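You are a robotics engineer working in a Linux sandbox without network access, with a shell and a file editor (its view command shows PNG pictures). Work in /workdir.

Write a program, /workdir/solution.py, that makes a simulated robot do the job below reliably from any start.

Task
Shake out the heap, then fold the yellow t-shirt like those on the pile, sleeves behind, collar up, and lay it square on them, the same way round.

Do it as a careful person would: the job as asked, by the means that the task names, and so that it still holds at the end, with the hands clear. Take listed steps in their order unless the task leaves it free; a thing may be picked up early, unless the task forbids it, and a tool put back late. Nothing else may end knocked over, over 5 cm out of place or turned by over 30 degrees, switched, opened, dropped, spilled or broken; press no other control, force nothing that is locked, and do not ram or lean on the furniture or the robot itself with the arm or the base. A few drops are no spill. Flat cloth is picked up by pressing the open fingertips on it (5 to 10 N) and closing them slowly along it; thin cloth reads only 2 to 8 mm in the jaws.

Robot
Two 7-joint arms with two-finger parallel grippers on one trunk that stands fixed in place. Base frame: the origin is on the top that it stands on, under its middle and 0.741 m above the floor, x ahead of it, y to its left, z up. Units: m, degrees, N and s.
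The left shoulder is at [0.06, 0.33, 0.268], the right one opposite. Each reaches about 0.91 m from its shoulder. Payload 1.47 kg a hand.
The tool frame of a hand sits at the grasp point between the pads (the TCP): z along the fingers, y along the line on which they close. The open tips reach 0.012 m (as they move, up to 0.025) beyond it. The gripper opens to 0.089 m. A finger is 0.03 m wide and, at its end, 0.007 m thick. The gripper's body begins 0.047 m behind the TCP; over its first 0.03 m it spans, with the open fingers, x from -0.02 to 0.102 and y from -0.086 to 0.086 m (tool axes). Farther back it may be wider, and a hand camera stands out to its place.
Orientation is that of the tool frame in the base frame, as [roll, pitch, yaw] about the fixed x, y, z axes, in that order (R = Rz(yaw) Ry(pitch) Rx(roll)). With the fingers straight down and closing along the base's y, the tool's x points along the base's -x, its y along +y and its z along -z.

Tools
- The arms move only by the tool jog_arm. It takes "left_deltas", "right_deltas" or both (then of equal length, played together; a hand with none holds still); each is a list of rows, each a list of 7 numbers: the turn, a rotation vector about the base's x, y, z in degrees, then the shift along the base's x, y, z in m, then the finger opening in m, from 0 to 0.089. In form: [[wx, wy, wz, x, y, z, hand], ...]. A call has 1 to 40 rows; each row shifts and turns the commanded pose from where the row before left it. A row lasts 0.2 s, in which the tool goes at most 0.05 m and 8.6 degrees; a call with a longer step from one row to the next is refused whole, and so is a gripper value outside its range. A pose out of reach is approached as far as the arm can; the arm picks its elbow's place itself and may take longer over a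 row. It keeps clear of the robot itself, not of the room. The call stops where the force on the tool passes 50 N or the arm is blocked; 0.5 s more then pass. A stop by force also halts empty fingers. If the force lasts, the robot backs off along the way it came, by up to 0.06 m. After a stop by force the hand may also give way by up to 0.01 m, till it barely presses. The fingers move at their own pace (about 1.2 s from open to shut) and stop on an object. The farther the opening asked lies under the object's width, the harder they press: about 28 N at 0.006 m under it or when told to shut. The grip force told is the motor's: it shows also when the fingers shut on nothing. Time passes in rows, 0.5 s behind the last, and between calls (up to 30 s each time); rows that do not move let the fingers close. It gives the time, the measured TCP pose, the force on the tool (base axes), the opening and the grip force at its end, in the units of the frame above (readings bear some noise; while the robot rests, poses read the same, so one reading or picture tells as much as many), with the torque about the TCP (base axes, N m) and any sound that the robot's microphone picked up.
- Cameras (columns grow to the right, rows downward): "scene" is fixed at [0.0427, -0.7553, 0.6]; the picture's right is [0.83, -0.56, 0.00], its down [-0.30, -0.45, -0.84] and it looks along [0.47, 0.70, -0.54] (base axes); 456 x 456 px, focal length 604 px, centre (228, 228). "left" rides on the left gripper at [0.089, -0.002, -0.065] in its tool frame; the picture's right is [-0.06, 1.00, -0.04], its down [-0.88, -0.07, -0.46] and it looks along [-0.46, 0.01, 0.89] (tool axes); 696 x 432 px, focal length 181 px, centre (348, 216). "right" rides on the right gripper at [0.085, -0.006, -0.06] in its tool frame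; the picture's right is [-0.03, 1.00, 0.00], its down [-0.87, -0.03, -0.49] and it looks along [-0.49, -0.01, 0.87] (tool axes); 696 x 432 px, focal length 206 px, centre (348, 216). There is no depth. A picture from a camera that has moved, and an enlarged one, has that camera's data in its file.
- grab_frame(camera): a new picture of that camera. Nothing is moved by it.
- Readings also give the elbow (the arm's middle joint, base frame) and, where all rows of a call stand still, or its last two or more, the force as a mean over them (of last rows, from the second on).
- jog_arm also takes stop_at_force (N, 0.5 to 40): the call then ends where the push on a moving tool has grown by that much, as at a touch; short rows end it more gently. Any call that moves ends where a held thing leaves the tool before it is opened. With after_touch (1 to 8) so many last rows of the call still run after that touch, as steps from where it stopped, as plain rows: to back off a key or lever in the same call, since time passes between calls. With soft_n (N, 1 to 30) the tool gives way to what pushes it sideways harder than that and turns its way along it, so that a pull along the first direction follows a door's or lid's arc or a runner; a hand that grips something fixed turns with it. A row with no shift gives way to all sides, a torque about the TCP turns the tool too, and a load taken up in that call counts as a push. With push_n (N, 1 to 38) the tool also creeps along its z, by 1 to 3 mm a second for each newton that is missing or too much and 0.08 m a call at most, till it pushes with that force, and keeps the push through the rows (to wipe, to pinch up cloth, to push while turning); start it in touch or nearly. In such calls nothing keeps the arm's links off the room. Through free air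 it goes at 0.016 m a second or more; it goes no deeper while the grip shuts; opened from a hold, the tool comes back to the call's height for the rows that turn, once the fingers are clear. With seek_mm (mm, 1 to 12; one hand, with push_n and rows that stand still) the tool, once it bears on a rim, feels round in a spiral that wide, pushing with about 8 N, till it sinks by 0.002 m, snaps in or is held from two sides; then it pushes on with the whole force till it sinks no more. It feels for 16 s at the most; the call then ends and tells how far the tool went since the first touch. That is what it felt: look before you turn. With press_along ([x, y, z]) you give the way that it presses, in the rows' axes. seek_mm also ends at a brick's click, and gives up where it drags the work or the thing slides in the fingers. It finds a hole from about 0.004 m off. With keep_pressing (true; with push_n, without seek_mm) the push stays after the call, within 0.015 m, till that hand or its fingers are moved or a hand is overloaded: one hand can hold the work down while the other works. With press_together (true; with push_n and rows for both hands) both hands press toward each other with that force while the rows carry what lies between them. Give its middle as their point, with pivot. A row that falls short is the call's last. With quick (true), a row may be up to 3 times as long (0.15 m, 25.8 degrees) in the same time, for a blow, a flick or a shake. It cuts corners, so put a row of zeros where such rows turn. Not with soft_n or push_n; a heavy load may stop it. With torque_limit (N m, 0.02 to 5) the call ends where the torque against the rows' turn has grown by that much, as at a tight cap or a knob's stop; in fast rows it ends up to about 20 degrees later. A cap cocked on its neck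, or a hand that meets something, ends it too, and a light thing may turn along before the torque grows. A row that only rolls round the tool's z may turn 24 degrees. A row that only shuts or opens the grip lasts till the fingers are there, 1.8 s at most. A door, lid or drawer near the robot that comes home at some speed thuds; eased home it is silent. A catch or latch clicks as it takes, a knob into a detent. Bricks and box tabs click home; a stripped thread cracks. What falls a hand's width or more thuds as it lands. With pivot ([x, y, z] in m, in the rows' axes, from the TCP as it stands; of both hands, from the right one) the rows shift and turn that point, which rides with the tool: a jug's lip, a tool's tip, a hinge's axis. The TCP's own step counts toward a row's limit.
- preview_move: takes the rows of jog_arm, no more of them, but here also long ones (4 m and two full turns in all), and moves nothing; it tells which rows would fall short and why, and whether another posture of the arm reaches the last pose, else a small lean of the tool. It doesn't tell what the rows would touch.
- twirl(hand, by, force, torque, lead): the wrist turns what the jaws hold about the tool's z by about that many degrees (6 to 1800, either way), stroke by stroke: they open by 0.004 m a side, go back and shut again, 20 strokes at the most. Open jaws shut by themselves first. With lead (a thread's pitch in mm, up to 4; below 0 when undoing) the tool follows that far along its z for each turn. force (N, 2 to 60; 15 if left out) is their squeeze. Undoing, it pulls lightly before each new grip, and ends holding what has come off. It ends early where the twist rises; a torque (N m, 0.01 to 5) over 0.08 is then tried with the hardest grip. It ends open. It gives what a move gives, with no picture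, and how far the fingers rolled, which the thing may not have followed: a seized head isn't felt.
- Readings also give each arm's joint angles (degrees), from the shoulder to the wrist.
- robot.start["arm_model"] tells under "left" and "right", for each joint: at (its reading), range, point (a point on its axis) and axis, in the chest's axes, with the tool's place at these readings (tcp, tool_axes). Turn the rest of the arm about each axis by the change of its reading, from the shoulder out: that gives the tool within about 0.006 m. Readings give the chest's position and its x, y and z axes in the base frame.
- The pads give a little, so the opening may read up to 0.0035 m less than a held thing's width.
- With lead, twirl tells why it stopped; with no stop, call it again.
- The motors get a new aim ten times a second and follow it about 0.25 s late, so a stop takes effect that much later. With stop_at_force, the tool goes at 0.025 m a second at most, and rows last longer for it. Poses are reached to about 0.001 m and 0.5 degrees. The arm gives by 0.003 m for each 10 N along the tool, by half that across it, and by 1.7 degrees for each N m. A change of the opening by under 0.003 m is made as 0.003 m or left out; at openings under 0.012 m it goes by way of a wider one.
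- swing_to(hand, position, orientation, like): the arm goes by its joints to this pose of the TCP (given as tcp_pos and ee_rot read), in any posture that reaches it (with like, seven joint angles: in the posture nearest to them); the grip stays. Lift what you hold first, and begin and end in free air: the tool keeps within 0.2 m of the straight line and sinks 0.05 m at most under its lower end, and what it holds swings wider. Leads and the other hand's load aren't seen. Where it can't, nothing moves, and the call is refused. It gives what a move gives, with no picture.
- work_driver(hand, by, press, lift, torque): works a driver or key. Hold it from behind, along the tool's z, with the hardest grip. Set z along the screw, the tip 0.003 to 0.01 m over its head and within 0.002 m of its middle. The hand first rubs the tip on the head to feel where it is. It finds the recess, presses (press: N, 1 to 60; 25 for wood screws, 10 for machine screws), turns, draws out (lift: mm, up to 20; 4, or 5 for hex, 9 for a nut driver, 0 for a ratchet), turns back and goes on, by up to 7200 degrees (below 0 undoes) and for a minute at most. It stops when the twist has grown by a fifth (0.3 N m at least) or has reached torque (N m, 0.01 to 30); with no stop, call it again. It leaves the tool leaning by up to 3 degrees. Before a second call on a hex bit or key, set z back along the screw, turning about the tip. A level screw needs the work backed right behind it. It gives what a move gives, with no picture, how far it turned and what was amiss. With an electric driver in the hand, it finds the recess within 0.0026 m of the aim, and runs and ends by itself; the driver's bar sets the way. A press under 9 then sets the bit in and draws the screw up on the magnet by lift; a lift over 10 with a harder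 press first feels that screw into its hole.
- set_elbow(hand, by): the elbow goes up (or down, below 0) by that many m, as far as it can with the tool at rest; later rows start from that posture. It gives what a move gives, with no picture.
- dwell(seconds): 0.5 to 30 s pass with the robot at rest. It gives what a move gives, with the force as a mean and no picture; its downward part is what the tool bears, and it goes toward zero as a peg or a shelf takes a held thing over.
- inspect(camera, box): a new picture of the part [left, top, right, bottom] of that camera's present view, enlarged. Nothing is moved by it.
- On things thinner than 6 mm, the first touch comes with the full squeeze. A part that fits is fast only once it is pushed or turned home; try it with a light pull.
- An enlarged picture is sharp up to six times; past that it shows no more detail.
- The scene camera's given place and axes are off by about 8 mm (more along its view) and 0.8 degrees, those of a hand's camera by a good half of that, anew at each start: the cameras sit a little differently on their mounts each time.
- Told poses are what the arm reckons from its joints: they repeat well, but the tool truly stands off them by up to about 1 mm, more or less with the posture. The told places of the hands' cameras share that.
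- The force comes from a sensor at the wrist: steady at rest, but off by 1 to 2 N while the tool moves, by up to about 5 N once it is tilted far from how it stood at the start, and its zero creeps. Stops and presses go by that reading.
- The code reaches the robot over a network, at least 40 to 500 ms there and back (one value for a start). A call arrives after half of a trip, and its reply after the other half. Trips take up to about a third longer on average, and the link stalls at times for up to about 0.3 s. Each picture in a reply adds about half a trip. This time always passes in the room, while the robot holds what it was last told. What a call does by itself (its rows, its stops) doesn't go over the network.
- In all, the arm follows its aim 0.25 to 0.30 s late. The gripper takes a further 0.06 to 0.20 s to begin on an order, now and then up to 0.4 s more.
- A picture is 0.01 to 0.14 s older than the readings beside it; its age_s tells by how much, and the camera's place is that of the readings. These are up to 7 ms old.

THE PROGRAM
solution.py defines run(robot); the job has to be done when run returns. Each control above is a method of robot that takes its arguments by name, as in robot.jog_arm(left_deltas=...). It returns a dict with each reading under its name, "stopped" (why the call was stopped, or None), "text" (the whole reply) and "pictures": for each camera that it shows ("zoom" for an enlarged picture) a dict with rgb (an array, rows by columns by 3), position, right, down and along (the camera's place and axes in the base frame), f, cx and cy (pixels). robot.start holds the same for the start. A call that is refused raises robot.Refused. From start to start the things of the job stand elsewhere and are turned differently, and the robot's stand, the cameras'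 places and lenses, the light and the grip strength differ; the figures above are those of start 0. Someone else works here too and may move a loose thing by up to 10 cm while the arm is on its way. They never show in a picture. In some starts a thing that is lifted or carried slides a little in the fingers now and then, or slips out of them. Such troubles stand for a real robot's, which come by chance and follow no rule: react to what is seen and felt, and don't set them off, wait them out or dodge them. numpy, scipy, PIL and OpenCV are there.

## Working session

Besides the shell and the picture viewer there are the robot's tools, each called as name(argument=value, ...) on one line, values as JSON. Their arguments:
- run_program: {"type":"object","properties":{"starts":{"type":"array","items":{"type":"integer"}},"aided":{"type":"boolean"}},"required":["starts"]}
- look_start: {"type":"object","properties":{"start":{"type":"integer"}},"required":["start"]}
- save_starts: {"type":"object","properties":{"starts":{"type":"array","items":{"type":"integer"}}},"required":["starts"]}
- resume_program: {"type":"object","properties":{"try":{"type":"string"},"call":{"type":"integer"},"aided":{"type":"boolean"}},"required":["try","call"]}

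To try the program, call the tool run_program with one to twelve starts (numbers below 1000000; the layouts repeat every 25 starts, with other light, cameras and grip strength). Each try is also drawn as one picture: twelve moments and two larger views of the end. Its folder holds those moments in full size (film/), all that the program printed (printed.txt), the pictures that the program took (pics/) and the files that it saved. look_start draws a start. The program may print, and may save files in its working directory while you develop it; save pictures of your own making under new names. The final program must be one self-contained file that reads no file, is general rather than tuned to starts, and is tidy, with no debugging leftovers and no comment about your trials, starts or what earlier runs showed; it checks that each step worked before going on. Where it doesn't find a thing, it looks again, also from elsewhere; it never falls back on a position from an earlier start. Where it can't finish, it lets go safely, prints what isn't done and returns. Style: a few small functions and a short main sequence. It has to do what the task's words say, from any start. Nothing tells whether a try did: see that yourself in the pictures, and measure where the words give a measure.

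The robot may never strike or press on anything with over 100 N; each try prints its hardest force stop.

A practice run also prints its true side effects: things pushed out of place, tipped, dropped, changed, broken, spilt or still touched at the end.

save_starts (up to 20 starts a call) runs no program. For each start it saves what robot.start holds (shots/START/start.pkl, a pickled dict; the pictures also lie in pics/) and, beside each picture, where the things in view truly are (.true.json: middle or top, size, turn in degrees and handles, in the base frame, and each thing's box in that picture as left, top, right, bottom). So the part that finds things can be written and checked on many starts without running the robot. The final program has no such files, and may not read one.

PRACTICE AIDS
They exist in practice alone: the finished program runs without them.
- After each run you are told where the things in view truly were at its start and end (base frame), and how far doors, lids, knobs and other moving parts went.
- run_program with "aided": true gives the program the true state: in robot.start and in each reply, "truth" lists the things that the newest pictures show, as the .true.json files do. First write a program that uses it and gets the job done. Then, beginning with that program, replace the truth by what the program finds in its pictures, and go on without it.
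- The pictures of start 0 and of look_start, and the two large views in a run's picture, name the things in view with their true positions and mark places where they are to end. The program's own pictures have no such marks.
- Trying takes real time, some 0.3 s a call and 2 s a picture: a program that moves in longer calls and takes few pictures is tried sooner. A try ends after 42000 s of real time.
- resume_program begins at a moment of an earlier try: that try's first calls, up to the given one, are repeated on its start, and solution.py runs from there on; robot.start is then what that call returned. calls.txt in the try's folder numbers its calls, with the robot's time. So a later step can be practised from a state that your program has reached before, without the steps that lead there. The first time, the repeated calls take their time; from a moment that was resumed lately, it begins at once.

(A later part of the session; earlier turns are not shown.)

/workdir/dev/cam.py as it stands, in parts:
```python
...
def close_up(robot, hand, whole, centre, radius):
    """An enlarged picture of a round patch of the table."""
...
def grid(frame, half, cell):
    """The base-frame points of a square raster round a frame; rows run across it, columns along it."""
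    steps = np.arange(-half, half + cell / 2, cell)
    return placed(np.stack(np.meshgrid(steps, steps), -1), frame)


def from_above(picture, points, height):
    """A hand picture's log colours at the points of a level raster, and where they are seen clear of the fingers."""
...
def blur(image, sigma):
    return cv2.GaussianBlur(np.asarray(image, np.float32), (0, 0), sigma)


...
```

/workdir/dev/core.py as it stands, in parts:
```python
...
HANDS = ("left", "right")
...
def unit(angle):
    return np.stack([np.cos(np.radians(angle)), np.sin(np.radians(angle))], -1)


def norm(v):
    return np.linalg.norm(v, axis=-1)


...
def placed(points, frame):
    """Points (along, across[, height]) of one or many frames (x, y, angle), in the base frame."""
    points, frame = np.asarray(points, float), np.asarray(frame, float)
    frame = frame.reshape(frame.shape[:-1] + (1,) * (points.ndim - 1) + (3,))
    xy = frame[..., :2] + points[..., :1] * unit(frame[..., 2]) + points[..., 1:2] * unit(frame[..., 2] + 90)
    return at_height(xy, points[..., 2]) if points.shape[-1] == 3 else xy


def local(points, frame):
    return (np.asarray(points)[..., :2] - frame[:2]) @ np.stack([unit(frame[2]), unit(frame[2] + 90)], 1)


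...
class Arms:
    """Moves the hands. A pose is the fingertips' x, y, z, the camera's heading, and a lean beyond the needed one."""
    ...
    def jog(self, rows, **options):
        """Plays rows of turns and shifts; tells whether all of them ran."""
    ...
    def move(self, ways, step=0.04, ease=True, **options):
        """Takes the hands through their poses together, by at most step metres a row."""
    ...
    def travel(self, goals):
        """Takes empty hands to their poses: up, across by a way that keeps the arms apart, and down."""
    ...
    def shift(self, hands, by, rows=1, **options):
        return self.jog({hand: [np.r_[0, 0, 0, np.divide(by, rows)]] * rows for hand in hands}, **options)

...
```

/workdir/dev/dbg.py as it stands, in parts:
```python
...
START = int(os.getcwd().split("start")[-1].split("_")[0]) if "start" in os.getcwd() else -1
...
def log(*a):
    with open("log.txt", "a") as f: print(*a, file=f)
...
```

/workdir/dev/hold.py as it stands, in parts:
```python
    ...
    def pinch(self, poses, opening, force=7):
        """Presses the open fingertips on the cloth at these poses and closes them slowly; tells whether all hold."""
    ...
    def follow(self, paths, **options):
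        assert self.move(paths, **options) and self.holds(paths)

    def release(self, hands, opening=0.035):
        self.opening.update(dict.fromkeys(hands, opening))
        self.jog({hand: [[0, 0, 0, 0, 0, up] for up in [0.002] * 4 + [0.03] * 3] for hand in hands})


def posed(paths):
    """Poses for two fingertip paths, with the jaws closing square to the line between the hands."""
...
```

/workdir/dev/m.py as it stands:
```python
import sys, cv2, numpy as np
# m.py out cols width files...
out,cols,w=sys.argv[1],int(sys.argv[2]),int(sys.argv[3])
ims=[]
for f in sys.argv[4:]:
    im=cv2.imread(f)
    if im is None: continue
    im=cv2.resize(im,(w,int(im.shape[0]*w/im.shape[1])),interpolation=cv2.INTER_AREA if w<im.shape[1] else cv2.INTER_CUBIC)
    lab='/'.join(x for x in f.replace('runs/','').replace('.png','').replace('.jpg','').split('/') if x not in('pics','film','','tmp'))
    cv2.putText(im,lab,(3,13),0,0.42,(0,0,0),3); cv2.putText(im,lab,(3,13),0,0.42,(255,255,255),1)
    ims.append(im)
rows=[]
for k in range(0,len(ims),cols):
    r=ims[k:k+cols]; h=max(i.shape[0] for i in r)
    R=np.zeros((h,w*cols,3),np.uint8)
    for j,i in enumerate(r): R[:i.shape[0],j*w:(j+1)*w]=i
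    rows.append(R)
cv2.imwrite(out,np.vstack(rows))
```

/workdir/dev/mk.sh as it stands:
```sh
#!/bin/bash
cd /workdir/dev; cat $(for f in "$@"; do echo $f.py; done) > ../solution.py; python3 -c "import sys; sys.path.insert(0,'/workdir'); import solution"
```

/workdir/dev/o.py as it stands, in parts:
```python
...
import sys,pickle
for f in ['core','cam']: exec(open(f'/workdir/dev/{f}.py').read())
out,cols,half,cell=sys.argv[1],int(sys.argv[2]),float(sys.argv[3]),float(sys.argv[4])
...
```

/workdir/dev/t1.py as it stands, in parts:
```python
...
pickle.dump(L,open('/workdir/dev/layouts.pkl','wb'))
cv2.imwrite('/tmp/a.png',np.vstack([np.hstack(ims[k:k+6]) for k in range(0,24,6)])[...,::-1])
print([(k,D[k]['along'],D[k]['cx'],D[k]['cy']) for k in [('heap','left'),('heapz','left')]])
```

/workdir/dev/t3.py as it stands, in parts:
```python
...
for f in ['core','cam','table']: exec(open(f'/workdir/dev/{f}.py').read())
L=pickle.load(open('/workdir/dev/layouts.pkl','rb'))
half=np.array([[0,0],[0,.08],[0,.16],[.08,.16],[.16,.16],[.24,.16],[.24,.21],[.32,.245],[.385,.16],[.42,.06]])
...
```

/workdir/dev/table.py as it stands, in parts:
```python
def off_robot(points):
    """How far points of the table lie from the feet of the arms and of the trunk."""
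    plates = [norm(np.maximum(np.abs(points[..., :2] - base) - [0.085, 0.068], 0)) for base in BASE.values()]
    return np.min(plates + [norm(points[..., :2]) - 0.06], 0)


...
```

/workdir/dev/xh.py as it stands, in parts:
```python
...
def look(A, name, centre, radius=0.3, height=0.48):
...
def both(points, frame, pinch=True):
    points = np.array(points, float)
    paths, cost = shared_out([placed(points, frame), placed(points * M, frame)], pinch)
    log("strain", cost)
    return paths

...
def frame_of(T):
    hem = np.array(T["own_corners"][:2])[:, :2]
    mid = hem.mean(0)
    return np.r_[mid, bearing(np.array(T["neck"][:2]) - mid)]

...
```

View /tmp/c.png

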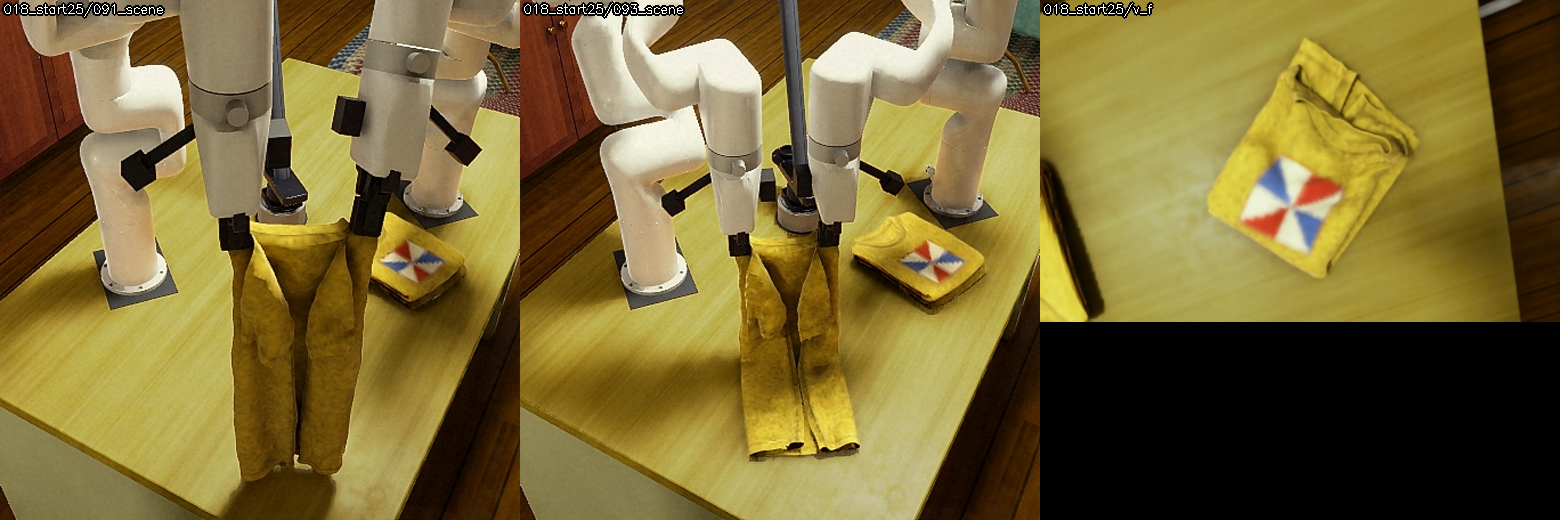

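```bash
cd /workdir
cat > dev/x3.py <<'E'
def job(robot):
    A = Arms(robot)
    Z = np.array([0, 0, -0.001])
    T = [t for t in robot.start["truth"] if "neck" in t][0]
    F = frame_of(T)
    back = np.array([0.42, -0.18, -12])
    w = 0.07
    for k in range(2):
        if k == 0: a = both([[0.402, w, 0.005], [0.3, w, 0.2], [0.1, w, 0.46]] + Z, F)
        else: a = both([[0.085, w, 0.015], [0.0, w, 0.2], [0.05, w, 0.46]] + Z, back)
        b = both([[0.10, w, 0.445], [0.04, w, 0.39], [-0.145, w, 0.20], [-0.01, w, 0.135], [0.075, w, 0.045], [0.095, w, 0.018]] + Z, back)
        P = posed({h: np.vstack([a[h], b[h]]) for h in HANDS})
        P["left"][:, 3], P["right"][:, 3] = 68, 123
        print(A.pinch({h: p[0] for h, p in P.items()}, 0.034), [A.reading[h + "_width"] for h in HANDS])
        A.follow({h: p[1:4] for h, p in P.items()}, step=0.035)
        A.shift(HANDS, [0, 0, 0], 5)
        robot.grab_frame(camera="scene")
        A.follow({h: p[4:] for h, p in P.items()}, step=0.03)
        r = robot.grab_frame(camera="scene")
        close_up(robot, "scene", r["pictures"]["scene"], back[:2], 0.16)
        if k == 0: A.release(HANDS)
        else:
            A.opening.update(dict.fromkeys(HANDS, 0.035))
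            A.jog({h: [[0, 0, 0, *(d * unit(back[2])), up] for d, up in [(0, 0.001)] * 3 + [(0.008, 0)] * 5 + [(0, 0.03)] * 3] for h in HANDS})
        T = look(A, "fg"[k], back, 0.18, 0.35)
        print(np.round(local(np.array(T["own_corners"][:2] + [T["neck"]]), back), 3).tolist(), T["neck"][2])
E
dev/mk.sh core hold cam table dbg xh x3
```

```text
(no output)
```

resume_program(try="016_start25", call=63, aided=true)

```text
start 25: the program ran to its end; ended at 129 s after 7 calls; force stops 0; side effects: child tee is still touched; picture: runs/019_start25/film.png
truly, at the start (base frame, m): yellow t-shirt middle [0.414, -0.262, 0.031], its own corners (two of the hem, then the upper outer ends) [[0.353, -0.211, 0.0], [0.411, -0.255, 0.0], [0.382, -0.368, 0.0], [0.426, -0.169, 0.0]], the middle of its top edge [0.459, -0.336, 0.004], 20% lying open; folded t-shirt middle [0.213, 0.15, 0.03], turned 113.0 degrees; folded t-shirt middle [0.212, 0.159, 0.009], turned 110.0 degrees
truly, at the end (base frame, m): yellow t-shirt middle [0.508, -0.28, 0.217], its own corners (two of the hem, then the upper outer ends) [[0.492, -0.285, 0.01], [0.527, -0.253, 0.051], [0.537, -0.24, 0.307], [0.436, -0.267, 0.126]], the middle of its top edge [0.482, -0.236, 0.373], 11% lying open
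False [0.0, 0.0035]
abort 473
```

```bash
cd /workdir; ls runs/019_start25/pics | tail -32 | grep png | tr '\n' ' '
```

```text
082_zoom.png 
```

```bash
cd /workdir && sed -i 's/\[0.402, w, 0.005\]/[0.392, w, 0.005]/; s/\[0.085, w, 0.015\]/[0.08, w, 0.015]/; s/\[0.075, w, 0.045\], \[0.095, w, 0.018\]/[0.068, w, 0.045], [0.086, w, 0.018]/; s/print(A.pinch({h: p\[0\] for h, p in P.items()}, 0.034), /assert A.pinch({h: p[0] for h, p in P.items()}, 0.03); print(/; s/\[0.10, w, 0.445\], \[0.04, w, 0.39\], \[-0.145, w, 0.20\]/[0.10, w, 0.435], [0.04, w, 0.38], [-0.145, w, 0.19]/' dev/x3.py; dev/mk.sh core hold cam table dbg xh x3
```

```text
(no output)
```

resume_program(try="016_start25", call=63, aided=true)

```text
start 25: the program ran to its end; ended at 173 s after 37 calls; force stops 0; side effects: none; picture: runs/020_start25/film.png
truly, at the start (base frame, m): yellow t-shirt middle [0.414, -0.262, 0.031], its own corners (two of the hem, then the upper outer ends) [[0.353, -0.211, 0.0], [0.411, -0.255, 0.0], [0.382, -0.368, 0.0], [0.426, -0.169, 0.0]], the middle of its top edge [0.459, -0.336, 0.004], 20% lying open; folded t-shirt middle [0.213, 0.15, 0.03], turned 113.0 degrees; folded t-shirt middle [0.212, 0.159, 0.009], turned 110.0 degrees
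truly, at the end (base frame, m): yellow t-shirt middle [0.402, -0.187, 0.017], its own corners (two of the hem, then the upper outer ends) [[0.486, -0.152, 0.001], [0.389, -0.285, 0.007], [0.355, -0.279, 0.022], [0.399, -0.028, 0.01]], the middle of its top edge [0.532, -0.208, 0.0], 35% lying open; folded t-shirt middle [0.213, 0.15, 0.03], turned 113.0 degrees; folded t-shirt middle [0.212, 0.159, 0.009], turned 110.0 degrees
[0.0035, 0.0035]
f 0.29 0.034
[[0.097, 0.002], [0.089, -0.059], [0.122, 0.003]] 0.003
[0.0041, 0.0043]
g 0.35 0.058
[[0.059, 0.041], [-0.008, -0.109], [0.115, -0.004]] 0.0
```

```bash
cd /workdir; ls runs/020_start25/pics | grep png | tr '\n' ' '
```

```text
082_zoom.png 093_scene.png 095_scene.png 096_zoom.png 100_left.png 101_zoom.png 102_right.png 103_zoom.png 115_scene.png 117_scene.png 118_zoom.png 121_left.png 122_zoom.png 123_right.png 124_zoom.png 
```

```bash
cd /workdir/runs/020_start25 && python3 ../../dev/m.py /tmp/c.png 3 480 pics/093_scene.png pics/096_zoom.png v_f.png pics/115_scene.png pics/118_zoom.png v_g.png
```

```text
(no output)
```

View /tmp/c.png

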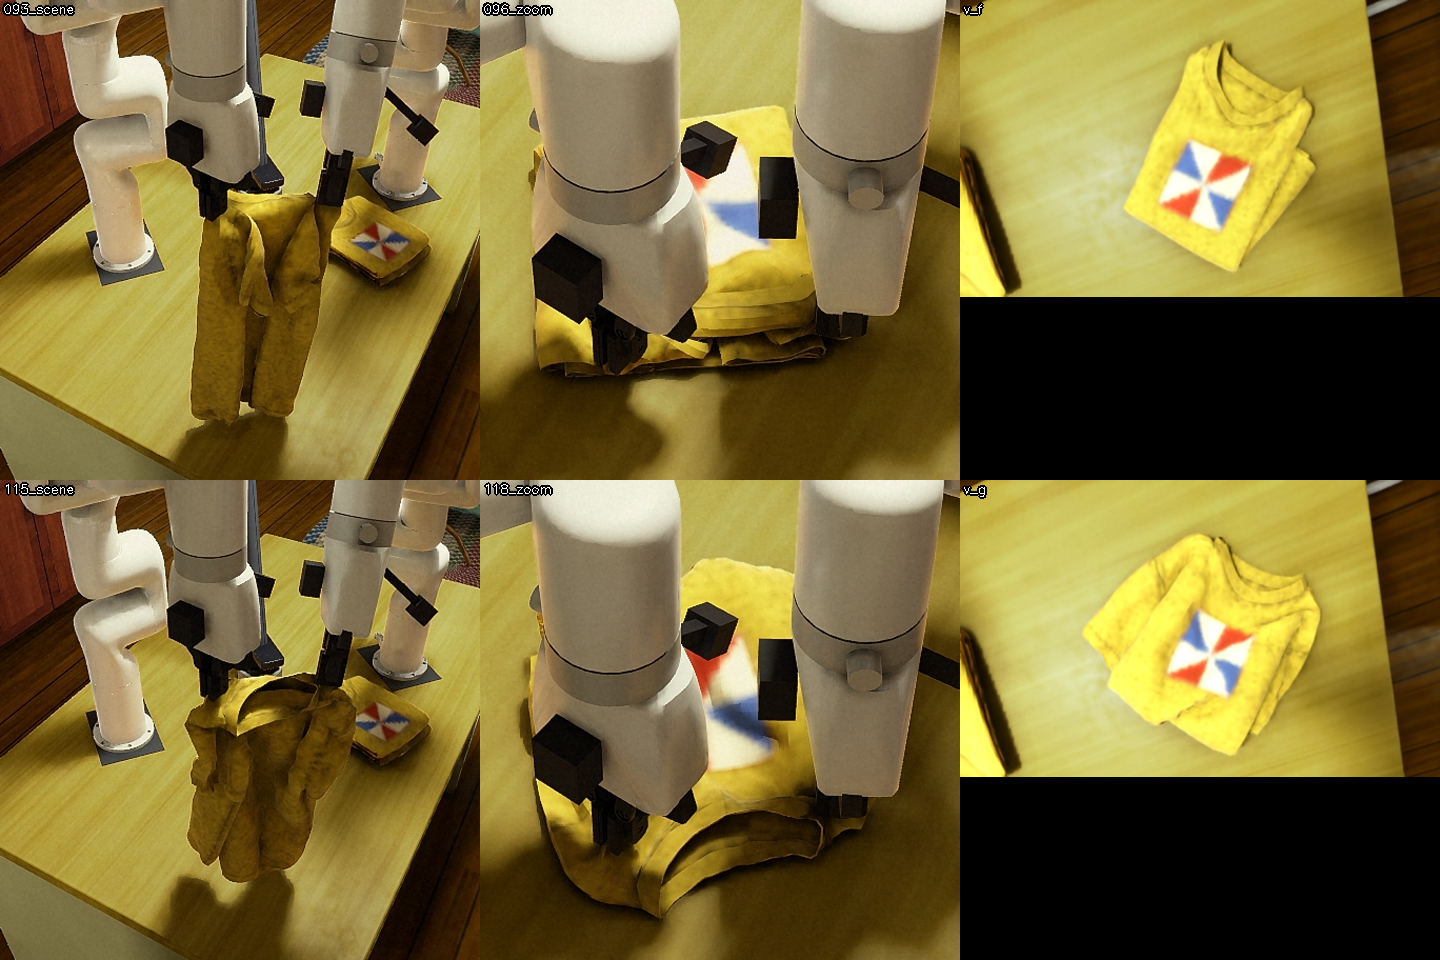

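```bash
cd /workdir
cat > dev/t4.py <<'E'
import glob,pickle
for f in ['core','cam','table']: exec(open(f'/workdir/dev/{f}.py').read())
L=pickle.load(open('/workdir/dev/layouts.pkl','rb'))
R=[]
for d in sorted(glob.glob('/workdir/runs/01[12]_*')):
    n=int(d.split('start')[1]); l=L[n%25]; D=pickle.load(open(d+'/d.pkl','rb'))
    G=grid([0.4,-0.1,-90],0.42,0.003)[::-1]
    S=l['sides']; on=(G@S[:,:2].T+S[:,2]).max(-1)<-0.02
    q=local(G,l['pile']); 
    bg=on&(off_robot(G)>0.08)&(np.abs(q)-[.16,.14]).max(-1).__gt__(0)&(norm(G-l['shirt']['centre'][:2])>0.2)
    fg=(np.abs(q[...,0]-0.045)<0.03)&(np.abs(q[...,1])<0.06)
    out=[];ims=[]
    for h in HANDS:
        c,seen=from_above(D['surveyz',h],G,l['z']); c2,s2=from_above(D['surveyz',h],G,l['z']+.03)
        b=blur(c,1)[bg&seen]; f=blur(c2,1)[fg&s2]
        ims.append((np.exp(c)-12).clip(0,255).astype(np.uint8)*seen[...,None])
        if len(f)<20: out.append(99);continue
        d_=np.median(f,0)-np.median(b,0); out.append(np.sqrt(d_@np.linalg.solve(np.cov(b.T)+np.cov(f.T),d_)))
    R.append((min(out),n,out,np.hstack(ims)))
R.sort(key=lambda r:r[0])
print([(r[1],np.round(r[2],1).tolist()) for r in R])
for r in R: cv2.putText(r[3],str(r[1]),(5,15),0,0.5,(255,255,255))
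cv2.imwrite('/tmp/a.png',np.vstack([np.hstack([r[3] for r in R[k:k+3]]) for k in (0,3,6)])[...,::-1])
E
python3 dev/t4.py
```

```text
[(218, [1.5, 1.6]), (204, [3.1, 5.5]), (200, [3.1, 17.8]), (217, [4.5, 5.1]), (219, [4.7, 6.0]), (221, [4.9, 14.0]), (203, [8.1, 5.0]), (205, [5.1, 15.9]), (210, [15.5, 5.7]), (223, [8.5, 6.7]), (212, [8.4, 7.6]), (207, [10.6, 8.1]), (213, [9.2, 9.8]), (215, [9.7, 9.2]), (216, [9.3, 14.0]), (208, [9.9, 10.3]), (211, [10.6, 10.1]), (224, [12.8, 10.2]), (222, [12.4, 21.2]), (202, [14.5, 18.5]), (220, [15.4, 15.0]), (209, [17.6, 20.0]), (201, [18.4, 17.7]), (206, [36.1, 34.3])]
```

View /tmp/a.png

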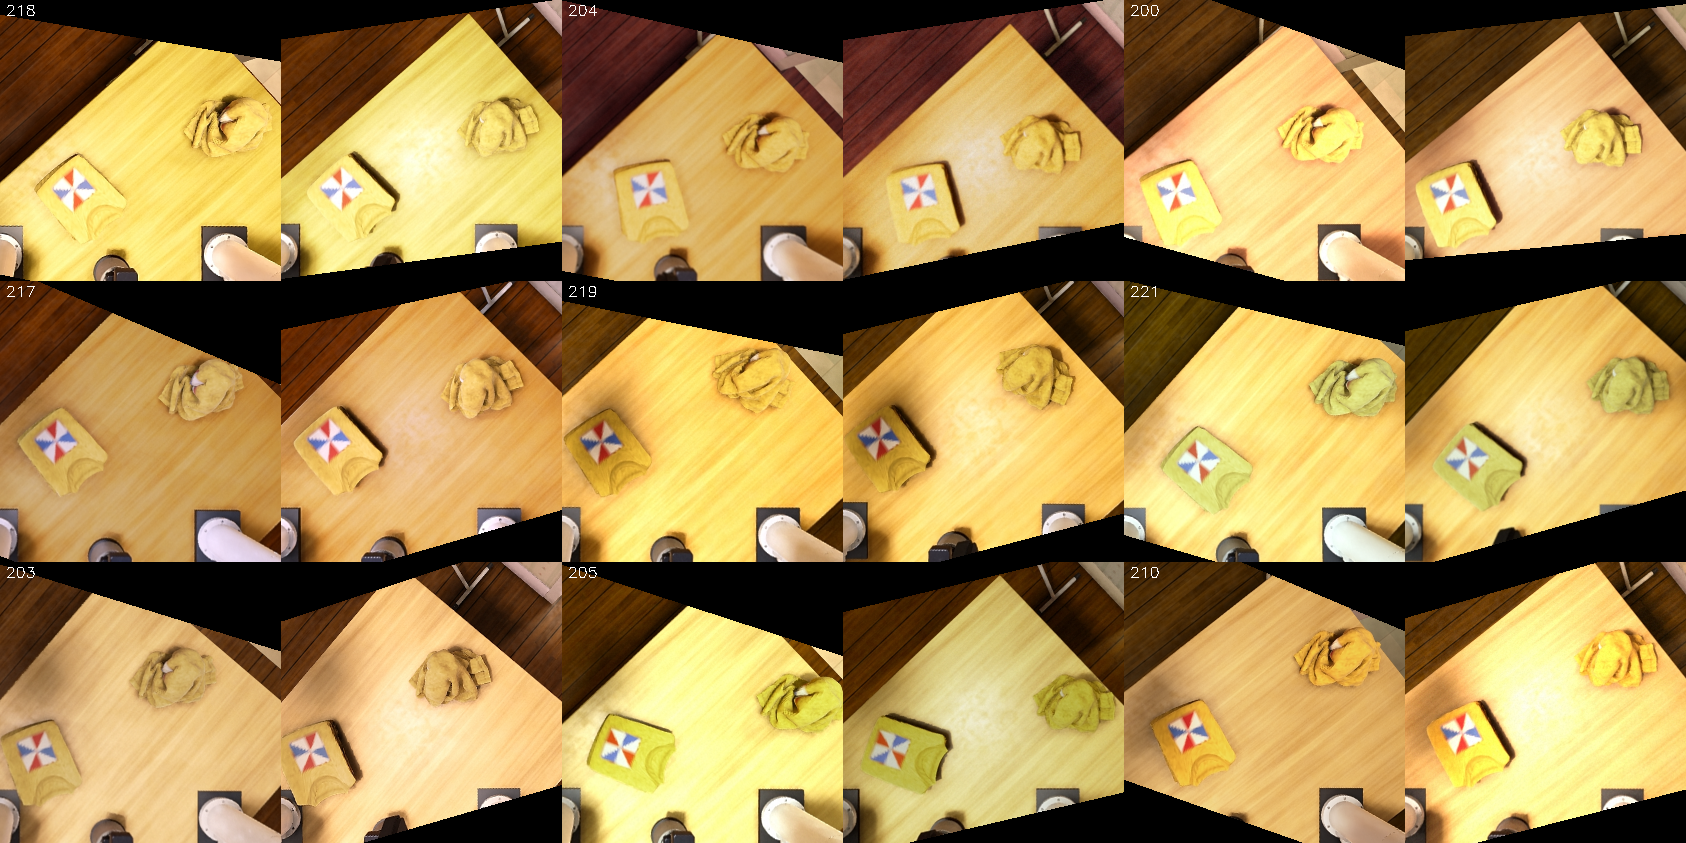

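```bash
cd /workdir
python3 - <<'E'
import pickle,numpy as np
L=pickle.load(open('/workdir/dev/layouts.pkl','rb'))
P={n:np.round(L[n]['pile'],3).tolist() for n in (0,3,4,5,7,11,13,16,22)}
open('/workdir/dev/x2.py','w').write('PILES=%r\n'%P+'''
import re
def why(A): return ";".join(l[0] + ":" + re.sub(r".*: (the arm )?", "", l)[:70] for l in A.reading["text"].split("\\n") if "out of reach" in l) + str(A.reading["stopped"] or "")[:80]
def run(robot):
    Arms.jog = _jog
    A = Arms(robot)
    A.opening.update(dict.fromkeys(HANDS, 0.03))
    dl, dr = [(-60, -120), (-120, -60), (0, 0), (-135, -45), (-110, -70), (-90, -90)][START // 25]
    print(dl, dr)
    def pair(p, F): return {h: np.r_[placed(np.array([p[0], s * 0.07, p[1]]), F), F[2] + d, 0] for h, s, d in (("left", 1, dl), ("right", -1, dr))}
    for n, pile in PILES.items():
        home = np.array([0.45, -0.05, 10])
        g = pair([0, 0.3], home); g["left"][1] += 0.12; g["right"][1] -= 0.12
        A.travel(g)
        if not A.move(pair([0, 0.45], home)): print("home", why(A)); return
        F = np.array(pile) - [0, 0, 180]
        for k, p in enumerate([(-0.10, 0.465), (0.145, 0.22), (0.01, 0.165), (-0.068, 0.075), (-0.08, 0.055)]):
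            if not A.move(pair(p, F), ease=False):
                print(n, k, why(A)); break
        else: print(n, "ok")
        log(n, [[int(j) for j in A.reading[h + "_joint angles"]] for h in HANDS])
        A.move(pair((0.1, 0.25), F))
''')
E
dev/mk.sh core hold cam table dbg x2
```

```text
(no output)
```

run_program(starts=[22,47,72,97,122,147], aided=true)

```text
start 22: the program ran to its end; ended at 176 s after 77 calls; force stops 0; side effects: none; picture: runs/021_start22/film.png
truly, at the start (base frame, m): yellow t-shirt middle [0.288, -0.361, 0.03], its own corners (two of the hem, then the upper outer ends) [[0.289, -0.281, 0.0], [0.292, -0.354, 0.0], [0.186, -0.403, -0.001], [0.369, -0.311, -0.001]], the middle of its top edge [0.26, -0.443, 0.003], 21% lying open; folded t-shirt middle [0.504, 0.136, 0.029], turned 63.0 degrees; folded t-shirt middle [0.51, 0.138, 0.008], turned 60.0 degrees
truly, at the end (base frame, m): yellow t-shirt middle [0.288, -0.361, 0.03], its own corners (two of the hem, then the upper outer ends) [[0.289, -0.281, 0.0], [0.292, -0.354, 0.0], [0.186, -0.403, -0.001], [0.369, -0.311, -0.001]], the middle of its top edge [0.26, -0.443, 0.003], 21% lying open; folded t-shirt middle [0.504, 0.136, 0.029], turned 63.0 degrees; folded t-shirt middle [0.51, 0.138, 0.008], turned 60.0 degrees
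-60 -120
0 ok
3 3 l:would meet the other arm; short by 0.007 m and 1.0 degrees)
4 ok
5 ok
7 ok
11 ok
13 3 l:would meet the other arm; short by 0.004 m and 1.0 degrees)
16 2 l:would meet the robot's body; short by 0.025 m and 0.0 degrees)
22 ok

start 47: the program ran to its end; ended at 170 s after 77 calls; force stops 0; side effects: none; picture: runs/021_start47/film.png
truly, at the start (base frame, m): yellow t-shirt middle [0.288, -0.361, 0.03], its own corners (two of the hem, then the upper outer ends) [[0.29, -0.281, 0.0], [0.293, -0.354, 0.0], [0.186, -0.403, -0.001], [0.369, -0.311, -0.001]], the middle of its top edge [0.26, -0.443, 0.003], 21% lying open; folded t-shirt middle [0.504, 0.137, 0.029], turned 63.0 degrees; folded t-shirt middle [0.51, 0.138, 0.008], turned 60.0 degrees
truly, at the end (base frame, m): yellow t-shirt middle [0.288, -0.361, 0.03], its own corners (two of the hem, then the upper outer ends) [[0.29, -0.281, 0.0], [0.293, -0.354, 0.0], [0.186, -0.403, -0.001], [0.369, -0.311, -0.001]], the middle of its top edge [0.26, -0.443, 0.003], 21% lying open; folded t-shirt middle [0.504, 0.137, 0.029], turned 63.0 degrees; folded t-shirt middle [0.51, 0.138, 0.008], turned 60.0 degrees
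-120 -60
0 ok
3 3 l:would meet the other arm; short by 0.005 m and 1.0 degrees)
4 ok
5 ok
7 ok
11 ok
13 3 l:would meet the other arm; short by 0.004 m and 1.0 degrees)
16 2 l:would meet the robot's body; short by 0.006 m and 0.0 degrees)
22 ok

start 72: the program ran to its end; ended at 187 s after 76 calls; force stops 0; side effects: none; picture: runs/021_start72/film.png
truly, at the start (base frame, m): yellow t-shirt middle [0.288, -0.361, 0.03], its own corners (two of the hem, then the upper outer ends) [[0.29, -0.281, 0.0], [0.293, -0.354, 0.0], [0.186, -0.403, -0.001], [0.369, -0.311, -0.001]], the middle of its top edge [0.26, -0.443, 0.003], 21% lying open; folded t-shirt middle [0.504, 0.137, 0.029], turned 63.0 degrees; folded t-shirt middle [0.51, 0.138, 0.008], turned 60.0 degrees
truly, at the end (base frame, m): yellow t-shirt middle [0.288, -0.361, 0.03], its own corners (two of the hem, then the upper outer ends) [[0.29, -0.281, 0.0], [0.293, -0.354, 0.0], [0.186, -0.403, -0.001], [0.369, -0.311, -0.001]], the middle of its top edge [0.26, -0.443, 0.003], 21% lying open; folded t-shirt middle [0.504, 0.137, 0.029], turned 63.0 degrees; folded t-shirt middle [0.51, 0.138, 0.008], turned 60.0 degrees
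0 0
0 ok
3 3 l:would meet the other arm; short by 0.004 m and 1.0 degrees)
4 ok
5 ok
7 ok
11 ok
13 3 l:would meet the other arm; short by 0.004 m and 1.0 degrees)
16 2 l:would meet the robot's body; short by 0.037 m and 0.0 degrees)
22 ok

start 97: the program ran to its end; ended at 189 s after 76 calls; force stops 0; side effects: none; picture: runs/021_start97/film.png
truly, at the start (base frame, m): yellow t-shirt middle [0.288, -0.361, 0.03], its own corners (two of the hem, then the upper outer ends) [[0.29, -0.281, 0.0], [0.293, -0.354, 0.0], [0.186, -0.403, -0.001], [0.369, -0.311, -0.001]], the middle of its top edge [0.26, -0.443, 0.003], 21% lying open; folded t-shirt middle [0.504, 0.137, 0.029], turned 63.0 degrees; folded t-shirt middle [0.51, 0.138, 0.008], turned 60.0 degrees
truly, at the end (base frame, m): yellow t-shirt middle [0.288, -0.361, 0.03], its own corners (two of the hem, then the upper outer ends) [[0.29, -0.281, 0.0], [0.293, -0.354, 0.0], [0.186, -0.403, -0.001], [0.369, -0.311, -0.001]], the middle of its top edge [0.26, -0.443, 0.003], 21% lying open; folded t-shirt middle [0.504, 0.137, 0.029], turned 63.0 degrees; folded t-shirt middle [0.51, 0.138, 0.008], turned 60.0 degrees
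-135 -45
0 ok
3 3 l:would meet the other arm; short by 0.005 m and 1.0 degrees)
4 ok
5 ok
7 ok
11 ok
13 3 l:would meet the other arm; short by 0.004 m and 1.0 degrees)
16 2 l:would meet the robot's body; short by 0.011 m and 0.0 degrees)
22 ok

start 122: the program ran to its end; ended at 146 s after 77 calls; force stops 7, the hardest at 63 N; side effects: none; picture: runs/021_start122/film.png
truly, at the start (base frame, m): yellow t-shirt middle [0.288, -0.361, 0.03], its own corners (two of the hem, then the upper outer ends) [[0.29, -0.281, 0.0], [0.293, -0.354, 0.0], [0.186, -0.403, -0.001], [0.369, -0.311, -0.001]], the middle of its top edge [0.26, -0.443, 0.003], 21% lying open; folded t-shirt middle [0.504, 0.137, 0.029], turned 63.0 degrees; folded t-shirt middle [0.51, 0.138, 0.008], turned 60.0 degrees
truly, at the end (base frame, m): yellow t-shirt middle [0.288, -0.361, 0.03], its own corners (two of the hem, then the upper outer ends) [[0.29, -0.281, 0.0], [0.293, -0.354, 0.0], [0.186, -0.403, -0.001], [0.369, -0.311, -0.001]], the middle of its top edge [0.26, -0.443, 0.003], 21% lying open; folded t-shirt middle [0.504, 0.137, 0.029], turned 63.0 degrees; folded t-shirt middle [0.51, 0.138, 0.008], turned 60.0 degrees
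-110 -70
0 2 stopped in row 4 (left hand): the force on the tool passed its limit at 56 N (th
3 3 stopped in row 4 (right hand): the force on the tool passed its limit at 59 N (t
4 2 l:would meet the other arm; short by 0.009 m and 0.0 degrees)stopped in row 4 (right hand): the force on the tool passed its limit at 56 N (t
5 ok
7 ok
refused it found no way there; nothing moved
11 4 l:would meet the other arm; short by 0.015 m and 3.0 degrees);r:would meet the other arm; short by 0.012 m and 1.0 degrees)
refused it found no way there; nothing moved
refused it found no way there; nothing moved
13 3 stopped in row 5 (right hand): the force on the tool passed its limit at 62 N (t
16 2 l:would meet the robot's body; short by 0.015 m and 0.0 degrees)
22 ok

start 147: the program ran to its end; ended at 123 s after 54 calls; force stops 7, the hardest at 63 N; side effects: none; picture: runs/021_start147/film.png
truly, at the start (base frame, m): yellow t-shirt middle [0.288, -0.361, 0.03], its own corners (two of the hem, then the upper outer ends) [[0.29, -0.281, 0.0], [0.293, -0.354, 0.0], [0.186, -0.403, -0.001], [0.369, -0.311, -0.001]], the middle of its top edge [0.26, -0.443, 0.003], 21% lying open; folded t-shirt middle [0.504, 0.137, 0.029], turned 63.0 degrees; folded t-shirt middle [0.51, 0.138, 0.008], turned 60.0 degrees
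truly, at the end (base frame, m): yellow t-shirt middle [0.288, -0.361, 0.03], its own corners (two of the hem, then the upper outer ends) [[0.29, -0.281, 0.0], [0.293, -0.354, 0.0], [0.186, -0.403, -0.001], [0.369, -0.311, -0.001]], the middle of its top edge [0.26, -0.443, 0.003], 21% lying open; folded t-shirt middle [0.504, 0.137, 0.029], turned 63.0 degrees; folded t-shirt middle [0.51, 0.138, 0.008], turned 60.0 degrees
-90 -90
0 1 stopped in row 2 (left hand): the force on the tool passed its limit at 59 N (th
3 0 stopped in row 10 (left hand): the force on the tool passed its limit at 62 N (t
4 1 stopped in row 3 (right hand): the force on the tool passed its limit at 58 N (t
5 2 l:would meet the other arm; short by 0.033 m and 1.0 degrees)
7 1 l:would meet the other arm; short by 0.021 m and 0.0 degrees)
11 1 stopped in row 7 (left hand): the force on the tool passed its limit at 52 N (th
13 1 stopped in row 5 (left hand): the force on the tool passed its limit at 53 N (th
16 1 stopped in row 7 (left hand): the force on the tool passed its limit at 52 N (th
22 2 r:would meet the other arm; short by 0.022 m and 0.0 degrees)stopped in row 2 (right hand): the force on the tool passed its limit at 63 N (t
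```

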